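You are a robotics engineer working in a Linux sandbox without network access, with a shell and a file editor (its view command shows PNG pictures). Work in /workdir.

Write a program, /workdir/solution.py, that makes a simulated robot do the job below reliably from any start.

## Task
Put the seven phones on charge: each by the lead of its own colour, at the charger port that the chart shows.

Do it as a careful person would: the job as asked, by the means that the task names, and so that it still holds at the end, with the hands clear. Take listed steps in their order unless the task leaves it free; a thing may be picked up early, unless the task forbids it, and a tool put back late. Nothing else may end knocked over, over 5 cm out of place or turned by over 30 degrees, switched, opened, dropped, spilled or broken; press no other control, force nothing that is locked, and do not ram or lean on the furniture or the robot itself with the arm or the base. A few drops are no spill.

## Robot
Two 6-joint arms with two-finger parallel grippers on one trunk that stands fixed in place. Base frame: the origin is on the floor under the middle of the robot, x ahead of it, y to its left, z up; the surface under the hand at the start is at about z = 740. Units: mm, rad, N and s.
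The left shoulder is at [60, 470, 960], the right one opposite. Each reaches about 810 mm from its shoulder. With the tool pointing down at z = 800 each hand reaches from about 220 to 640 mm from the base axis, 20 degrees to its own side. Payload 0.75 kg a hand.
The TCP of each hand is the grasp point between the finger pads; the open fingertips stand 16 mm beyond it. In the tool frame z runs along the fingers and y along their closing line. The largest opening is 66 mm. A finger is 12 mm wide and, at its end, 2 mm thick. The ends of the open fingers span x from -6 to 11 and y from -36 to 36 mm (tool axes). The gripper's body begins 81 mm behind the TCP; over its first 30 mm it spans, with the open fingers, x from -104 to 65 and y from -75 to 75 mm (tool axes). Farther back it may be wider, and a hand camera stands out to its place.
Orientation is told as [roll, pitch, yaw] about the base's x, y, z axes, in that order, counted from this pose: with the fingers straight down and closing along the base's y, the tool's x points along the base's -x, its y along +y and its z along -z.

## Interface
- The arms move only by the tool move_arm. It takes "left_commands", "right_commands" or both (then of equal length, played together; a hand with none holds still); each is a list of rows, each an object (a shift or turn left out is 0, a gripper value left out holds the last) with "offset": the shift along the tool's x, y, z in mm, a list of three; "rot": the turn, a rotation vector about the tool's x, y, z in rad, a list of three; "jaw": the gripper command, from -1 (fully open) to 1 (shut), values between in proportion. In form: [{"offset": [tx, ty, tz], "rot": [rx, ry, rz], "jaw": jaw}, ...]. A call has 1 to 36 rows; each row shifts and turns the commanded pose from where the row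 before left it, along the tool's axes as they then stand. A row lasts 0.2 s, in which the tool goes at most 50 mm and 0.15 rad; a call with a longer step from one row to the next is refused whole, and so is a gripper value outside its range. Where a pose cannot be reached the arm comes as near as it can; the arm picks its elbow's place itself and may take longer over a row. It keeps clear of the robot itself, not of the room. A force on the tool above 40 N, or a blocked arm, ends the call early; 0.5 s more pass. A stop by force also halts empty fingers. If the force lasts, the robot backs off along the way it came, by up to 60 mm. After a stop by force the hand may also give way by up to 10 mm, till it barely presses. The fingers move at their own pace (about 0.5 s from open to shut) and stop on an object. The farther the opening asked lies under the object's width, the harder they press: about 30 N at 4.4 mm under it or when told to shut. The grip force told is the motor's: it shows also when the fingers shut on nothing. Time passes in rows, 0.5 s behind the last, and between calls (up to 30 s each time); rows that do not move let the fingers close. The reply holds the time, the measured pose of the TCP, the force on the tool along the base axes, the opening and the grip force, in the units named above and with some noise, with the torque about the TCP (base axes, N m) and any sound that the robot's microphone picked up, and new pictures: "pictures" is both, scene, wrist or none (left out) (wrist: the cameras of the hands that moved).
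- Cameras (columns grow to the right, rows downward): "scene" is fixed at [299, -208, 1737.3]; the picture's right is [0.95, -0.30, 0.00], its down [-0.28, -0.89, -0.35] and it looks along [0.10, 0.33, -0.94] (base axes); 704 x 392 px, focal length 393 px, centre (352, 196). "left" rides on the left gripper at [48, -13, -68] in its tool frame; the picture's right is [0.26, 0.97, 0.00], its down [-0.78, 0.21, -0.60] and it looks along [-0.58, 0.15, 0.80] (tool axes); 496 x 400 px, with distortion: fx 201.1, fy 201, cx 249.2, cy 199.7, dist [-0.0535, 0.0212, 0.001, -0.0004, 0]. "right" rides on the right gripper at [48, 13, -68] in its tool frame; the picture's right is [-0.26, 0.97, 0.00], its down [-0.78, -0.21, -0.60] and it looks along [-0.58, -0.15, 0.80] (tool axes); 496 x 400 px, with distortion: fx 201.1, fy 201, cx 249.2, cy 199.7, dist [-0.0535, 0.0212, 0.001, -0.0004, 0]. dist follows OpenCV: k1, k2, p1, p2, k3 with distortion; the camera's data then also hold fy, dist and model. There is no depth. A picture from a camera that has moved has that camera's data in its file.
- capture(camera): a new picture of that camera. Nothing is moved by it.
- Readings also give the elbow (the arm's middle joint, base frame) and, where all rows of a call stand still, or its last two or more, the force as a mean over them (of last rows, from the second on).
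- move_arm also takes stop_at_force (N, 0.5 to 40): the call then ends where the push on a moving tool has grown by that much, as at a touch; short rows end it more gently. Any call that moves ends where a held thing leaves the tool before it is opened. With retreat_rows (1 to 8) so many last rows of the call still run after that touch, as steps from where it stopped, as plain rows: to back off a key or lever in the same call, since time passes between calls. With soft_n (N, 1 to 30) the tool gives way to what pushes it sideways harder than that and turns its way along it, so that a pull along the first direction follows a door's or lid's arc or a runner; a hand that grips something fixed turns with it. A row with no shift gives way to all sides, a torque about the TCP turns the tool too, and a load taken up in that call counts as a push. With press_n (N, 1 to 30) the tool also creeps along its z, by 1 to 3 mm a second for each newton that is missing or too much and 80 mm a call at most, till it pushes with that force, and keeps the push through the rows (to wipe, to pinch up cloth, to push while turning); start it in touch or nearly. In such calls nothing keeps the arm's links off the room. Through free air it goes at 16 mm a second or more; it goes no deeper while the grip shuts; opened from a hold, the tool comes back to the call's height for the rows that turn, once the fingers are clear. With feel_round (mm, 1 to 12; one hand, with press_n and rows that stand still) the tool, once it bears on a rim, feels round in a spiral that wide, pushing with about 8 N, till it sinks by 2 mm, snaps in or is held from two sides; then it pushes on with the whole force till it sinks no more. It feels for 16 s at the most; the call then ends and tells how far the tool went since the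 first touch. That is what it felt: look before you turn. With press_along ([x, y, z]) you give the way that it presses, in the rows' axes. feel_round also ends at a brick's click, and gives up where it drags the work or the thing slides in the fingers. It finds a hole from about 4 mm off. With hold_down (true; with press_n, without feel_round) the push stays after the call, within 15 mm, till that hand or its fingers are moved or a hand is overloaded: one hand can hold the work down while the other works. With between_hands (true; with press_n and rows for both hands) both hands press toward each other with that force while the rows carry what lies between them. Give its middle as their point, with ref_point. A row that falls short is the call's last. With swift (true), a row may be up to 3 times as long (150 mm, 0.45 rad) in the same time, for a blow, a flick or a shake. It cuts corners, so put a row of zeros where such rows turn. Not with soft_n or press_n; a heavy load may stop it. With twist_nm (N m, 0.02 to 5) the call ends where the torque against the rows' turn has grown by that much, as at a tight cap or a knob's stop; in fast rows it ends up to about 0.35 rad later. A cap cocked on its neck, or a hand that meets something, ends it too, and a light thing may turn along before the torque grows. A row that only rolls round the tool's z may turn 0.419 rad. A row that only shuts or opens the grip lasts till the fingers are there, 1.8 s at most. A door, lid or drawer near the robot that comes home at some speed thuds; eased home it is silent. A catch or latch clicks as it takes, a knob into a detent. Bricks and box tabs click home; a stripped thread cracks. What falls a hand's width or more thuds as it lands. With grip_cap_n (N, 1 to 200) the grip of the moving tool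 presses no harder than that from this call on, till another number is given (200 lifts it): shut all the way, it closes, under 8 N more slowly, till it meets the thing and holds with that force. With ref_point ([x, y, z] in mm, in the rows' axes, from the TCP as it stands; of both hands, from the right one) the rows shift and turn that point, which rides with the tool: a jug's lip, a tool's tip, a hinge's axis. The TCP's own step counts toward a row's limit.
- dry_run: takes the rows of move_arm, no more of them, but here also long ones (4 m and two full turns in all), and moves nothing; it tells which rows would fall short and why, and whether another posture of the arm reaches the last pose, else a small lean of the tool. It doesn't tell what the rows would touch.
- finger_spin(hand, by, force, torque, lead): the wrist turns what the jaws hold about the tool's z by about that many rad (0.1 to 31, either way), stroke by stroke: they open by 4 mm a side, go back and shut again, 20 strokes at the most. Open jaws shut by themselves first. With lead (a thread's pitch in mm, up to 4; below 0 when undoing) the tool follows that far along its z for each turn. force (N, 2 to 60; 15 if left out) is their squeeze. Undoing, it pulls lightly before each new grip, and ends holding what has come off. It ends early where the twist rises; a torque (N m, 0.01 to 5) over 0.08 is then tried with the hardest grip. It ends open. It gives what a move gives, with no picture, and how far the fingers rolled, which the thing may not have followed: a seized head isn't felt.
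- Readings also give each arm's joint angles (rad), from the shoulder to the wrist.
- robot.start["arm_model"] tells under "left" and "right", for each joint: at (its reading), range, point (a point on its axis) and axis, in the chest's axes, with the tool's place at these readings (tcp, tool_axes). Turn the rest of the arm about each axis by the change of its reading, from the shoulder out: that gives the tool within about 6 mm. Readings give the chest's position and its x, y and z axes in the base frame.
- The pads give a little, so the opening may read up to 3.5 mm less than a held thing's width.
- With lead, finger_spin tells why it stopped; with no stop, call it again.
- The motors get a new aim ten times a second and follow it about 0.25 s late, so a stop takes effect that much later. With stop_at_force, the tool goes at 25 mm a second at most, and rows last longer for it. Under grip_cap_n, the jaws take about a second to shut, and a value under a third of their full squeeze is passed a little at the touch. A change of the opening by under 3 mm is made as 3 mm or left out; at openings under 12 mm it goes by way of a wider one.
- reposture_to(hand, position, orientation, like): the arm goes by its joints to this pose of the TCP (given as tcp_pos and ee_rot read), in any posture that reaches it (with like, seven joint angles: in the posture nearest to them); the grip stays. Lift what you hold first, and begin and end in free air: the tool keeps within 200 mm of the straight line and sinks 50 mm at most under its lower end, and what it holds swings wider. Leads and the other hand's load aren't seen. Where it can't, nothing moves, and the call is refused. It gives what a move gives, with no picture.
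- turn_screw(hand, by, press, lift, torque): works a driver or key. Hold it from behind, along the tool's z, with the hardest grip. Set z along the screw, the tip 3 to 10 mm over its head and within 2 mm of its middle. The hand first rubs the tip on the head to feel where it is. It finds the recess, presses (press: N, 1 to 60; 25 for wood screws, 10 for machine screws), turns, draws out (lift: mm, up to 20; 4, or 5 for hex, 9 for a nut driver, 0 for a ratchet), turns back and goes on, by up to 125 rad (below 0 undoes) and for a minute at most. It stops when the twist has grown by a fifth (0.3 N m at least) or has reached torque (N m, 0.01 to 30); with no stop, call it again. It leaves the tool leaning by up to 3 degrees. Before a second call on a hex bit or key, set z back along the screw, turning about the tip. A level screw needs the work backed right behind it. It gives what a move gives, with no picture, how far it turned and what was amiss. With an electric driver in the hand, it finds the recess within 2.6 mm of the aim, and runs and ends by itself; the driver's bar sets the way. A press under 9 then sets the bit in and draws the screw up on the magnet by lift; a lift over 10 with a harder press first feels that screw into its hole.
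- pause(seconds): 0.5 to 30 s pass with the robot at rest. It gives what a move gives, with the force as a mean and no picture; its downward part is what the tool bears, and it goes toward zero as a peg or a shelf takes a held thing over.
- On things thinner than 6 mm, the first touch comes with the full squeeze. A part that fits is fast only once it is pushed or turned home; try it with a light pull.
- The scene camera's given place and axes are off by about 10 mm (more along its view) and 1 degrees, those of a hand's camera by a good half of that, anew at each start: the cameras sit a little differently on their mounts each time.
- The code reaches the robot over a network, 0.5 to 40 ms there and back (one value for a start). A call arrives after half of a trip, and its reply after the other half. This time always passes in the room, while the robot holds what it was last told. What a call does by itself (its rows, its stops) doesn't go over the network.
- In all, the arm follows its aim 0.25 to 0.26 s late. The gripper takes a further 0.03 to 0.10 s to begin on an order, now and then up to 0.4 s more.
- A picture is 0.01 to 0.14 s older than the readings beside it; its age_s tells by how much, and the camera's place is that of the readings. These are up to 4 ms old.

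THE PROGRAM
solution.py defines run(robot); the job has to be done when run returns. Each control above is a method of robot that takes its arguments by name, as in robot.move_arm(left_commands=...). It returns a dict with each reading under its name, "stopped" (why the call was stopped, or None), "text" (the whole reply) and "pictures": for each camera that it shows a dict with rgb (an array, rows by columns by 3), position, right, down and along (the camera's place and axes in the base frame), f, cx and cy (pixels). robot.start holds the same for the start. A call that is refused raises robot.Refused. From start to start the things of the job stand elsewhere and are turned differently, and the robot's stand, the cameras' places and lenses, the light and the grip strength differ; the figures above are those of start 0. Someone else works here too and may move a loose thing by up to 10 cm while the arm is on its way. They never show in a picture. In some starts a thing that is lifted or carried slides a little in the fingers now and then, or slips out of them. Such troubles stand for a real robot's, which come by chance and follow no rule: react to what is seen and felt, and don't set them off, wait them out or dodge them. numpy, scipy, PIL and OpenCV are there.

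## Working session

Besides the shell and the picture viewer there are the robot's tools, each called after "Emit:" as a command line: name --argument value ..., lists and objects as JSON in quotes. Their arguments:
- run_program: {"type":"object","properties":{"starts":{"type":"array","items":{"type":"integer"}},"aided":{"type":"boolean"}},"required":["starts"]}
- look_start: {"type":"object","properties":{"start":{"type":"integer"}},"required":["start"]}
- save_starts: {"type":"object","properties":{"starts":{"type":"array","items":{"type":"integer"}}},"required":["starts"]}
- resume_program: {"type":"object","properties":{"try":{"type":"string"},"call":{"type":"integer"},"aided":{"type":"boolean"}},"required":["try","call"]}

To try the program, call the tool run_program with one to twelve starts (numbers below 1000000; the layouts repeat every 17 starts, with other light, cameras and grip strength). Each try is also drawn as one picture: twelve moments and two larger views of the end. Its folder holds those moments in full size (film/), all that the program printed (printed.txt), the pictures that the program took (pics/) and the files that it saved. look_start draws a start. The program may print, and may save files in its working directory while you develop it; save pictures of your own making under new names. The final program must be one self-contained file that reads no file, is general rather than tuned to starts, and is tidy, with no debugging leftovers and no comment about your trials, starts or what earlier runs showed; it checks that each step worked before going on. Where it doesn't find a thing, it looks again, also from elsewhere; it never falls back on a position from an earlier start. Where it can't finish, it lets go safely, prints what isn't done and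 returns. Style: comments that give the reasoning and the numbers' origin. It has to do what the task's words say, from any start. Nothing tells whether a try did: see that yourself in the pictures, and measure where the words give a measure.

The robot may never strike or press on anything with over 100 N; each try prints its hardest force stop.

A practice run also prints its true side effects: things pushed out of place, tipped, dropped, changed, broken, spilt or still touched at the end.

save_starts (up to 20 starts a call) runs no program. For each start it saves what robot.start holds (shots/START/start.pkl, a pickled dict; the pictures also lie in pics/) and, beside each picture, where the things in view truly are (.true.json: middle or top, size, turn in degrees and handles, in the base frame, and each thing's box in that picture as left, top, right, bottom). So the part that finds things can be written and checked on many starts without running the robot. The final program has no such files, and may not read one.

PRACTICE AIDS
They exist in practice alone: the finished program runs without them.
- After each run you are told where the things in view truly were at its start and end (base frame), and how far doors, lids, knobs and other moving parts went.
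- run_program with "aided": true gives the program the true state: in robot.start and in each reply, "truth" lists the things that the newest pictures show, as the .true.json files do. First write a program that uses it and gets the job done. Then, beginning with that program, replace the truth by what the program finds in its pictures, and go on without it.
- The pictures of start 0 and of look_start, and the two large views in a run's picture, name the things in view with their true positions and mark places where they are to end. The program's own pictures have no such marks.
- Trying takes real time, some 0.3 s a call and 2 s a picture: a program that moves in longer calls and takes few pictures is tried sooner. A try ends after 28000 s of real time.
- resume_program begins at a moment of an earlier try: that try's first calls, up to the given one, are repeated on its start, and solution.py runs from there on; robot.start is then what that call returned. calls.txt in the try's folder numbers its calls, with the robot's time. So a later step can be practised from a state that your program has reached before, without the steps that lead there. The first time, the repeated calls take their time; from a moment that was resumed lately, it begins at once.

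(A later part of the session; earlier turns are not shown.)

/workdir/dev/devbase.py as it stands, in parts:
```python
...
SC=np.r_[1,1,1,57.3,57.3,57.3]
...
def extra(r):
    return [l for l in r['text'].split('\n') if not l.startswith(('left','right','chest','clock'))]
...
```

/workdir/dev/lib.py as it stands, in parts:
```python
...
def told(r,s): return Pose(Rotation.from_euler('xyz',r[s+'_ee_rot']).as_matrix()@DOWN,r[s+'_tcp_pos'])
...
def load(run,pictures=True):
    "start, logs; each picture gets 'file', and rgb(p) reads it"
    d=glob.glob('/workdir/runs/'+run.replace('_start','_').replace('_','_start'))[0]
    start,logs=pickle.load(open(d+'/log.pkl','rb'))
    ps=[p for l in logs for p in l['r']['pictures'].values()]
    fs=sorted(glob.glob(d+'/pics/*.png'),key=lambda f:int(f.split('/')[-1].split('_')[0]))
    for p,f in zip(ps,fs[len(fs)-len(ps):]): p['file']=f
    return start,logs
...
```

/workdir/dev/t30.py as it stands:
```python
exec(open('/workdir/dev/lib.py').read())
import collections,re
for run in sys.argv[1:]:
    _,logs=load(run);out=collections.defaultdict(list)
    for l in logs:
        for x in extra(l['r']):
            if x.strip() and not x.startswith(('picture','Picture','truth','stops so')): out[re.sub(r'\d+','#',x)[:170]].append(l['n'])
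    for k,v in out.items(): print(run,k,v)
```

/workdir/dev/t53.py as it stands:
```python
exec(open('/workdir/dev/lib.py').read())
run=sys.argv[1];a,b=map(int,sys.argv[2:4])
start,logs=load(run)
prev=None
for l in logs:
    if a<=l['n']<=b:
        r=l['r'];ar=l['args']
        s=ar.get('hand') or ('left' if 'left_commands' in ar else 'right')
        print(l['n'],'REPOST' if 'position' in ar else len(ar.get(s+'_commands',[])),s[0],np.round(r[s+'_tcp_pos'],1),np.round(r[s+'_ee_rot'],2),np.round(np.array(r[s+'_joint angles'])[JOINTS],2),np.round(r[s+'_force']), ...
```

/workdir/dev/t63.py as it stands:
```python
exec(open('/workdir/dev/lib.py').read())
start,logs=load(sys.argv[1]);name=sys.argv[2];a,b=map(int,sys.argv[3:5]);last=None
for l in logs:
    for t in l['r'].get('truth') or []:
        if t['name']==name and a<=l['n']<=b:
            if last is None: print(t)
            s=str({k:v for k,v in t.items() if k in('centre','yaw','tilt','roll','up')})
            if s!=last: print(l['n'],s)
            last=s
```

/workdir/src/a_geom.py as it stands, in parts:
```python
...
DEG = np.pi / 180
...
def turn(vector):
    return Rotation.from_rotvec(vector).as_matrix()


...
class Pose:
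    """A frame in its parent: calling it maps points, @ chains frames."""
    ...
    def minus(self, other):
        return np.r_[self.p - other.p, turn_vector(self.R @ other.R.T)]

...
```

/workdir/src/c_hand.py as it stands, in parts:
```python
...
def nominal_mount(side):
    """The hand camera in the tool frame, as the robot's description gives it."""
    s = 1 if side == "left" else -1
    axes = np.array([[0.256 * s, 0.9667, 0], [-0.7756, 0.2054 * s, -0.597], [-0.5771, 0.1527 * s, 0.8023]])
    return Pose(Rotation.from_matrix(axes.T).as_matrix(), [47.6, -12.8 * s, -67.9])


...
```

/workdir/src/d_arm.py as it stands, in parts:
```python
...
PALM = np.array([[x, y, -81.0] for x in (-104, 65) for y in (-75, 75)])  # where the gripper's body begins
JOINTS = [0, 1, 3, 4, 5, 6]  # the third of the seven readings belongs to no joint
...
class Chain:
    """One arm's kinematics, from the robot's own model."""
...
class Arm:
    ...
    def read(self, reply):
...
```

View /workdir/v/a.png

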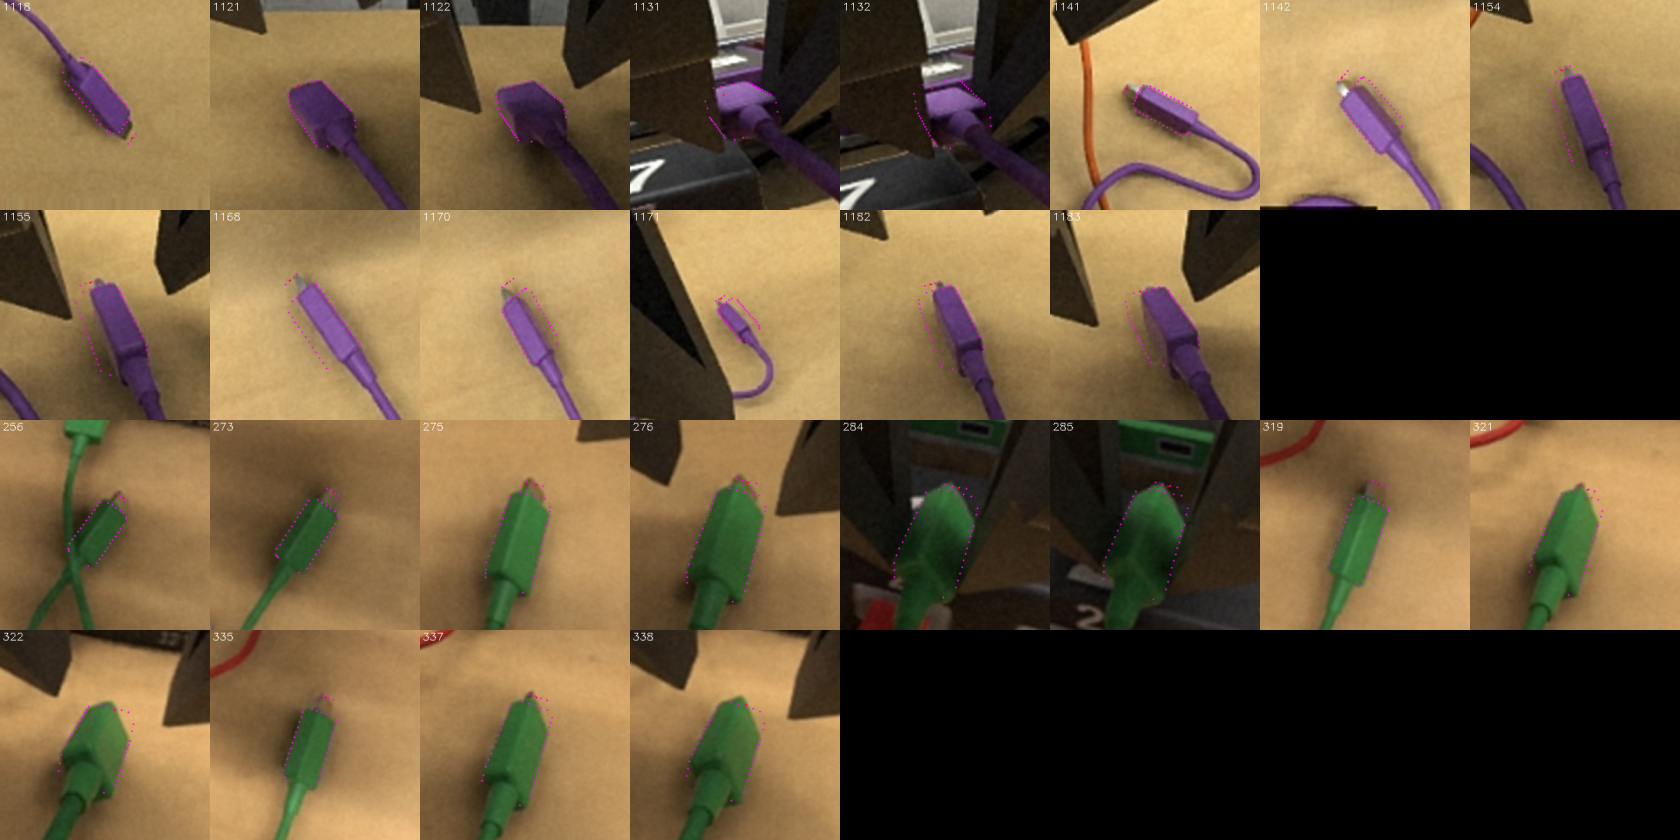

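```bash
cd /workdir && cat > dev/t71.py <<'EOF'
exec(open('/workdir/dev/lib.py').read())
import re
for d in sorted(glob.glob('/workdir/runs/03[0-9]_start*')):
    if not os.path.exists(d+'/log.pkl') or not os.path.exists(d+'/notes.txt'): continue
    ns=[(int(m[1]),m[2]) for m in re.finditer(r'#(\d+) TROUBLE the (left|right) hand stopped short',open(d+'/notes.txt').read())]
    if not ns: continue
    try: start,logs=pickle.load(open(d+'/log.pkl','rb'))
    except Exception: continue
    for n,s in ns:
        l=next(l for l in logs if l['n']==n);r=l['r'];t=told(r,s)
        prev=[x for x in logs if x['n']<n and s+'_commands' in x['args']][-1]
        cmd=told(prev['r'],s)
        for row in l['args'][s+'_commands']: cmd=cmd@Pose(turn(np.array(row.get('rot',[0,0,0]))),row.get('offset',[0,0,0]))
        print(d[-12:],n,s,'at',t.p.round(),'z',t.R[:,2].round(2),'x',t.R[:,0].round(2),'short',(cmd.minus(t)*SC).round(),'F',np.round(r[s+'_force']),'cam',t(nominal_mount(s).p).round(),'palm',t(PALM)[:,0].min().round(),np.round(np.array(r[s+'_joint angles'])[JOINTS]/DEG),r[s+'_elbow'],extra(r)[:1])
EOF
python dev/t71.py | cut -c1-330; python dev/t63.py 033_114 'wide blue plug' 380 840 | awk '{k=$3$4$5$7; if(k!=p) print; p=k}' | tail -12; grep -E 'sitting' runs/033_start114/notes.txt | cut -c1-150; python dev/t30.py 033_114 | cut -c1-150
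```

```text
031_start111 998 right at [268. -55. 838.] z [ 0.18 -0.52 -0.83] x [-0.4   0.73 -0.55] short [ 4. 10. 27.  2. -0.  0.] F [-0.  2. -4.] cam [248.  21. 867.] palm 160.0 [ 72.  49.  61. -20.  97. 137.] [144.1, -217.0, 1110.0] ['stops so far: 2, the hardest at 42 N']
031_start114 1292 right at [335. -10. 762.] z [ 0.07 -0.01 -1.  ] x [-1.    0.03 -0.07] short [-52.  15. -12.  -2.   3.   3.] F [17.  4.  0.] cam [283.   5. 826.] palm 262.0 [61. 50. 69. -5. 59. 64.] [192.1, -236.1, 1107.1] ['heard: pop, pop']
031_start114 1296 right at [422.  21. 823.] z [ 0.5  -0.03 -0.87] x [-0.87 -0.1  -0.49] short [ -2.  -6. -14.  -1.  -0.  -0.] F [ -6. -12.   1.] cam [346.  31. 858.] palm 320.0 [ 62.  54.  54. -31.  62.  69.] [189.9, -224.9, 1090.0] ['stops so far: 6, the hardest at 40 N']
/031_start13 529 right at [367.  57. 768.] z [ 0.49 -0.05 -0.87] x [-0.86  0.12 -0.49] short [-26.  12.  -9.   0.   1.   1.] F [  3. -12.   4.] cam [294.  78. 804.] palm 261.0 [ 69.  63.  48. -32.  65.  89.] [167.2, -195.9, 1045.1] ['stops so far: 2, the hardest at 40 N']
032_start100 260 left at [221. 441. 831.] z [-0.04 -0.01 -1.  ] x [-0.2  -0.98  0.01] short [-12.   2. -28.  -0.  -0.  -0.] F [ 0. -0.  2.] cam [226. 392. 899.] palm 138.0 [  9. -14. 156.   1.  40.  87.] [44.0, 472.9, 1265.0] ['stops so far: 1, the hardest at 40 N']
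033_start111 123 right at [244. -16. 818.] z [-0.06 -0.48 -0.87] x [ 0.02  0.88 -0.48] short [ 5.  6. 18.  2. -1.  0.] F [-1. -1. -4.] cam [262.  58. 854.] palm 172.0 [ 70.  61.  41.  -6. 106. 162.] [156.9, -196.0, 1056.1] []
033_start111 138 right at [250. -18. 822.] z [-0.07 -0.46 -0.89] x [ 0.04  0.89 -0.46] short [ 8.  5. 19.  2. -1.  0.] F [ 0.  1. -4.] cam [270.  55. 859.] palm 177.0 [ 69.  59.  43.  -6. 105. 162.] [160.9, -199.9, 1063.1] []
033_start111 153 right at [254. -15. 823.] z [-0.06 -0.46 -0.89] x [ 0.03  0.89 -0.46] short [ 8.  4. 19.  2. -1. -0.] F [ 0.  0. -4.] cam [272.  58. 861.] palm 180.0 [ 69.  60.  41.  -6. 106. 162.] [161.9, -199.2, 1057.0] []
033_start114 460 left at [357. 112. 766.] z [ 0.51  0.04 -0.86] x [-0.86 -0.07 -0.51] short [-25. -20.  -4.  -1.   1.  -4.] F [15. -2. -2.] cam [283.  93. 800.] palm 254.0 [ 62.  36. 105. -50.  37. 106.] [165.8, 272.9, 1169.0] ['stops so far: 2, the hardest at 40 N']
033_start117 259 left at [536. 268. 800.] z [ 0.57 -0.03 -0.82] x [-0.82  0.   -0.57] short [-19.  26. -39.   2.   5.   3.] F [11. -8. 16.] cam [458. 257. 829.] palm 435.0 [ 28.  32. 105. -53.  18.  75.] [242.9, 371.1, 1183.9] ['stops so far: 1, the hardest at 45 N']
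{'name': 'wide blue plug', 'centre': [500.0, 140.0, 760.0], 'size': [17.0, 9.0, 37.0], 'yaw': -90.0, 'tilt': 90, 'foot_top_z': [755.0, 765.0]}
380 {'centre': [500.0, 140.0, 760.0], 'yaw': -90.0, 'tilt': 90}
458 {'centre': [500.0, 139.0, 760.0], 'yaw': -89.0, 'tilt': 90}
460 {'centre': [500.0, 139.0, 760.0], 'yaw': -85.0, 'tilt': 91}
461 {'centre': [499.0, 139.0, 761.0], 'yaw': -85.0, 'tilt': 85}
462 {'centre': [498.0, 138.0, 761.0], 'yaw': -84.0, 'tilt': 84}
571 {'centre': [498.0, 138.0, 760.0], 'yaw': -84.0, 'tilt': 88}
#818   sitting orange narrow 0.81 [-0.9   0.01  0.61  0.51  1.79  0.12] None
#819   sitting purple narrow 0.87 [-2.16  0.02  0.3   0.18  1.85  1.21] None
#820   sitting purple wide 0.99 [-0.71  0.16  0.33 -0.13  0.47 -2.64] None
#822   sitting orange wide 0.90 [-1.04 -0.2   0.67 -1.06  3.96  0.28] None
#823   sitting blue narrow 0.96 [-0.87 -0.07  0.39 -0.31  3.17 -0.81] ([550.0, 56.0, 796.0] -91.00 90)
#824   sitting green wide 0.84 [-0.88 -0.11  0.26  0.92  0.99 -2.11] ([500.0, 94.0, 760.0] -91.00 91)
#825   sitting yellow narrow 1.00 [-0.98 -0.17  0.59  0.2   2.93  0.2 ] ([550.0, 140.0, 795.0] -89.00 90)
#826   sitting blue wide 0.67 [-2.31 -0.61  0.35 -0.39  1.78  5.37] ([498.0, 138.0, 760.0] -84.00 90)
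#827   sitting yellow wide 0.80 [-0.91  0.07 -0.09  0.41 -1.72 -0.55] ([500.0, 186.0, 760.0] -90.00 91)
#828   sitting green narrow 0.82 [-0.6   0.01  0.46  0.08  3.51  0.13] ([550.0, 224.0, 796.0] -90.00 86)
#829   sitting red wide 0.74 [-0.75 -0.42  0.41  0.09  2.13 -1.55] ([500.0, 232.0, 760.0] -91.00 91)
#830   sitting white wide 1.00 [-0.57 -0.01  0.39  0.07 -2.68 -0.39] ([500.0, 278.0, 760.0] -90.00 92)
#831   sitting white narrow 0.76 [-0.37 -0.07  0.24 -0.02 -0.82 -0.31] ([550.0, 308.0, 795.0] -90.00 90)
#832   sitting red narrow 0.93 [-0.38 -0.03 -0.12  0.11  1.19 -0.14] ([550.0, 392.0, 796.0] -90.00 88)
033_114 heard: snap [61, 97, 164, 197, 261, 299, 350, 387, 436, 494, 574, 632, 692, 812]
033_114 stopped in row # (left hand): the force on the tool passed its limit at # N (the readings are from after the stop); the commanded pose is now 
033_114 stopped in row # (right hand): the force on the tool passed its limit at # N (the readings are from after the stop); the commanded pose is now
033_114 stopped in row # (left hand): the arm was blocked (hand on something outside); the commanded pose is now the measured one [462]
```

```bash
cd /workdir && cat > dev/t72.py <<'EOF'
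exec(open('/workdir/dev/lib.py').read())
rows=[]
for d in sorted(glob.glob('/workdir/runs/03[0-3]_start*')):
    if not os.path.exists(d+'/log.pkl'): continue
    start,logs=pickle.load(open(d+'/log.pkl','rb'))
    for l in logs:
        for s in('left','right'):
            if s+'_commands' in l['args']:
                q=np.array(l['r'][s+'_joint angles'])[JOINTS]/DEG
                if q[4]>88: rows.append((d[-12:],l['n'],s,q.round(),l['r'][s+'_tcp_pos']))
print(Chain(start,'right').limits/DEG)
for r in rows: print(*r)
EOF
python dev/t72.py | cut -c1-120 | head -70; python dev/t53.py 033_111 108 124 | cut -c1-170;  grep -E '^#(1[01][0-9]|12[0-4]) ' runs/033_start111/notes.txt | grep -vE 'down' | cut -c1-150
```

```text
[[-175.  175.]
 [-104.   70.]
 [   2.  178.]
 [-175.  175.]
 [-105.  126.]
 [-175.  175.]]
s/030_start1 24 left [25. 42. 58. 10. 92. 29.] [496.5, 224.7, 897.2]
s/030_start1 36 left [42. 49. 54. 11. 89. 46.] [417.8, 90.1, 856.1]
s/030_start1 41 left [41. 33. 60. 11. 97. 44.] [397.9, 130.0, 967.1]
s/030_start1 56 right [67. 39. 47.  1. 96. 56.] [260.3, 19.0, 981.1]
s/030_start1 58 right [67. 39. 47.  1. 96. 56.] [260.4, 19.1, 981.5]
s/030_start1 59 right [ 67.  42.  30.   1. 108.  56.] [261.1, 20.5, 1037.0]
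s/030_start1 64 left [25. 42. 58. 10. 92. 29.] [496.3, 224.5, 896.9]
/030_start13 51 left [ 49.  41.  45.   6. 100.  46.] [389.8, 65.9, 971.6]
/030_start13 65 left [56. 35. 52. -0. 94. 72.] [350.2, 42.9, 981.6]
/030_start13 67 left [56. 35. 52. -1. 94. 72.] [350.2, 42.3, 982.8]
/030_start13 68 left [ 56.  37.  39.  -1. 104.  72.] [349.7, 41.1, 1035.1]
030_start137 24 left [26. 41. 59. 10. 91. 30.] [491.5, 220.4, 897.7]
030_start137 33 left [25. 42. 58. 10. 92. 28.] [500.5, 231.6, 898.1]
030_start137 44 left [43. 48. 54. 12. 88. 47.] [412.2, 83.1, 858.4]
030_start137 49 left [41. 32. 62. 11. 96. 44.] [392.3, 128.2, 968.0]
030_start137 64 right [68. 39. 47.  1. 96. 56.] [260.0, 20.4, 977.8]
030_start137 66 right [68. 39. 46.  1. 96. 56.] [259.8, 20.4, 980.0]
030_start137 67 right [ 68.  43.  29.   1. 109.  56.] [260.0, 21.3, 1036.4]
030_start137 72 left [26. 41. 60. 10. 91. 30.] [490.9, 220.1, 898.6]
/030_start15 24 left [30. 42. 56.  4. 91. 31.] [495.6, 207.0, 900.4]
/030_start15 26 left [60. 49. 46. -2. 89. 62.] [346.4, -2.0, 884.7]
/030_start15 38 left [47. 50. 48.  6. 91. 48.] [408.8, 61.9, 868.8]
/030_start15 42 left [47. 50. 48.  5. 91. 48.] [409.0, 62.1, 871.0]
/030_start15 57 left [57. 30. 62. -1. 92. 30.] [327.8, 63.7, 979.6]
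/030_start15 59 left [57. 30. 61. -1. 92. 30.] [328.1, 63.1, 982.6]
/030_start15 60 left [ 57.  31.  50.  -1. 102.  30.] [329.2, 61.1, 1037.9]
/030_start15 64 left [29. 42. 56.  4. 91. 30.] [496.8, 209.2, 901.0]
/030_start15 72 left [42. 30. 67.  5. 94. 43.] [396.4, 148.8, 959.5]
/030_start15 88 left [ 43.  38.  46.   0.  99. 134.] [440.0, 115.9, 996.2]
/030_start15 90 left [ 43.  37.  56.   0.  90. 134.] [438.5, 116.9, 948.6]
/030_start15 100 left [44. 34. 58.  5. 97. 45.] [397.1, 118.9, 969.6]
s/030_start2 32 left [42. 53. 44.  6. 90. 44.] [459.2, 88.4, 861.7]
/030_start23 33 right [50. 47. 50. 10. 91. 52.] [374.4, -38.4, 895.5]
s/030_start4 25 left [52. 46. 51.  3. 90. 53.] [376.0, 40.9, 894.3]
s/030_start4 74 left [53. 46. 51.  3. 89. 53.] [375.1, 40.6, 892.0]
s/030_start4 80 left [41. 27. 71.  3. 90. 41.] [400.9, 159.6, 959.7]
s/030_start4 92 left [54. 43. 52. -3. 89. 93.] [382.9, 44.3, 913.8]
s/030_start4 94 left [ 54.  43.  37.  -3. 101.  92.] [384.5, 41.3, 986.1]
s/030_start4 96 left [ 43.  35.  52.  -2.  95. -47.] [442.9, 125.5, 985.4]
s/030_start4 108 left [43. 29. 66.  3. 92. 43.] [398.5, 141.7, 965.7]
s/030_start9 30 left [29. 41. 59.  3. 89. 24.] [494.9, 216.0, 898.3]
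031_start103 24 left [26. 44. 54. 10. 94. 29.] [500.9, 216.6, 900.9]
031_start103 26 left [56. 47. 48.  4. 89. 61.] [347.4, 8.6, 890.7]
031_start103 34 left [48. 43. 56. 12. 90. 51.] [372.9, 62.1, 894.2]
031_start103 54 right [48. 52. 44.  7. 89. 49.] [413.6, -44.9, 871.6]
031_start103 175 left [26. 44. 54. 10. 94. 29.] [502.4, 215.4, 899.1]
031_start103 177 left [56. 48. 48.  4. 89. 60.] [353.5, 10.3, 888.1]
031_start103 202 left [50. 52. 42.  5. 89. 54.] [405.0, 26.4, 872.8]
031_start103 311 left [26. 45. 53. 10. 94. 29.] [504.4, 215.4, 898.2]
031_start103 313 left [56. 48. 48.  5. 88. 60.] [350.7, 8.7, 887.8]
031_start103 398 left [26. 45. 52. 10. 94. 29.] [505.1, 215.3, 899.1]
031_start103 400 left [56. 48. 48.  5. 89. 60.] [352.6, 9.1, 888.2]
031_start103 481 left [26. 43. 55. 10. 93. 29.] [501.2, 216.4, 903.0]
031_start103 483 left [56. 47. 49.  4. 88. 61.] [350.5, 8.2, 890.6]
031_start103 568 left [26. 43. 55. 10. 93. 29.] [499.8, 216.8, 903.3]
031_start103 647 left [26. 43. 55. 10. 93. 29.] [500.5, 217.3, 902.8]
031_start103 737 left [22. 51. 52. 10. 89. 25.] [532.8, 244.8, 843.0]
031_start103 739 left [ 9. 56. 42.  9. 94. 13.] [583.6, 353.2, 842.3]
031_start104 32 left [42. 53. 44.  5. 89. 44.] [460.3, 86.7, 858.9]
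031_start104 58 left [ 44.  34.  53.   0.  92. 135.] [434.3, 108.8, 994.3]
031_start104 384 right [52. 46. 49.  7. 90. 55.] [374.9, -29.6, 903.4]
031_start104 689 right [27. 54. 44.  5. 89. 30.] [543.6, -207.1, 847.0]
031_start106 42 left [63. 35. 54. -3. 94. 39.] [302.8, 20.4, 976.0]
031_start106 43 left [ 45.  41.  40.  -2. 100. -44.] [441.6, 95.1, 991.8]
108 3 l [314.9  -9.1 844.7] [ 0.03  0.16 -0.08] [1.04 0.9  0.87 0.11 1.49 0.94] [ 5. -6.  1.] 65.3 281.3   
109 5 l [275.1   4.7 836.8] [ 0.04  0.16 -0.09] [1.09 0.78 1.12 0.12 1.36 0.97] [  6. -11.  -2.] 65.3 283.2   
110 17 l [ 301.5  445.8 1000.1] [-0.01 -0.    0.  ] [ 0.09 -0.37  2.14  0.01  1.36  0.1 ] [ 6. -2.  1.] 65.3 287.6   
111 26 r [236.9 -22.2 848.3] [-0.04 -0.48 -1.62] [ 1.23  0.94  0.84 -0.09  1.83  2.86] [ -3. -10.   0.] 24.1 293.3   
112 4 r [238.7 -19.2 815.9] [-0.04 -0.47 -1.62] [ 1.23  0.99  0.85 -0.09  1.76  2.86] [0. 2. 2.] 24.1 294.7   
113 4 r [238.8 -18.8 781.7] [-0.04 -0.47 -1.62] [ 1.23  1.05  0.85 -0.09  1.7   2.87] [-0.  0.  2.] 24.1 296.2   
114 4 r [238.2 -20.6 772.6] [-0.04 -0.46 -1.62] [ 1.23  1.04  0.89 -0.09  1.66  2.87] [2. 5. 6.] 24.1 298.0   
115 4 r [238.1 -20.8 772.9] [-0.04 -0.46 -1.62] [ 1.23  1.04  0.89 -0.09  1.66  2.87] [0. 3. 5.] 24.1 299.3   
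116 4 r [238.1 -20.9 772.9] [-0.04 -0.46 -1.62] [ 1.23  1.04  0.89 -0.09  1.66  2.87] [0. 2. 6.] 24.1 300.0   
117 4 r [238.1 -20.9 773. ] [-0.04 -0.46 -1.62] [ 1.23  1.04  0.89 -0.09  1.66  2.87] [0. 2. 6.] 24.1 300.8   
118 4 r [240.9 -22.1 794.7] [-0.04 -0.5  -1.6 ] [ 1.23  1.05  0.82 -0.11  1.76  2.85] [-1. -2. -2.] 24.1 302.1   
119 5 r [242.8 -17.2 785.9] [-0.03 -0.47 -1.6 ] [ 1.23  1.05  0.83 -0.11  1.71  2.85] [0. 1. 3.] 24.1 303.6   
120 4 r [241.9 -20.5 774.5] [-0.04 -0.47 -1.6 ] [ 1.23  1.06  0.86 -0.11  1.68  2.85] [0. 1. 5.] 24.1 304.6   
121 4 r [242.  -20.1 773.5] [-0.04 -0.46 -1.6 ] [ 1.23  1.06  0.87 -0.1   1.67  2.85] [2. 7. 6.] 24.1 305.3   
122 4 r [242.  -20.  773.4] [-0.04 -0.46 -1.6 ] [ 1.23  1.06  0.87 -0.1   1.67  2.85] [2. 5. 7.] 24.1 306.0   
123 6 r [244.  -16.1 818.4] [-0.05 -0.5  -1.6 ] [ 1.23  1.06  0.72 -0.11  1.86  2.83] [-1. -1. -4.] 24.1 307.7   
124 4 r [244.7 -16.1 846.9] [-0.05 -0.51 -1.6 ] [ 1.23  1.03  0.69 -0.11  1.92  2.82] [ 2.  4. -4.] 24.1 309.1   
#107 ===== purple narrow 39.12
#108   find [-235.51 -118.54    0.  ] wide 0.89 0.59 [-239.29 -130.99    4.92] -103.98
#108   find [-235.51 -118.54    0.  ] narrow 0.87 0.87 [-281.37 -119.05    4.42] -97.46
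#109   hemmed 0 0
#109   grip (9.79 1.38 right 25.00 12)
#112   aim 0.99 66 [ 1.2   0.39 -1.39 -0.08  1.05  0.39] [-280.17 -118.66    3.03]
#113   aim 0.94 63 [-0.99 -2.81 -1.03 -3.57  1.46  1.56] [-281.15 -121.48    2.  ]
#117   SIDESTEP 3 0.00 0.00
#122   SIDESTEP 4.50 0.00 0.00
#123 TROUBLE the right hand stopped short
#124 ===== purple narrow 40.56Traceback (most recent call last):
  File "/workdir/dev/t72.py", line 12, in <module>
    for r in rows: print(*r)
                   ~~~~~^^^^
BrokenPipeError: [Errno 32] Broken pipe
```

```bash
cd /workdir; ls; wc -l src/*; cat dev/final.sh dev/mk.sh
```

```text
dev
old
pics
runs
shots
solution.py
src
start0
v
   213 src/a_geom.py
   165 src/b_station.py
    52 src/c_hand.py
   262 src/c_plugs.py
    51 src/c_tags.py
   293 src/d_arm.py
   221 src/e_hold.py
   896 src/f_job.py
    18 src/g_run.py
  2171 total
#!/bin/bash
cd /workdir; cat src/[a-y]_*.py | grep -v '#dev$' | sed 's/#final //' > solution.py; python -c "import ast;ast.parse(open('solution.py').read())"
#!/bin/bash
# dev build: dev/mk.sh 'RESUME="..."' 'OVERVIEW=True'
cd /workdir; cat src/[a-y]_*.py dev/devbase.py > solution.py; for l in "$@"; do echo "$l" >> solution.py; done; python -c "import ast;ast.parse(open('solution.py').read())"
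```

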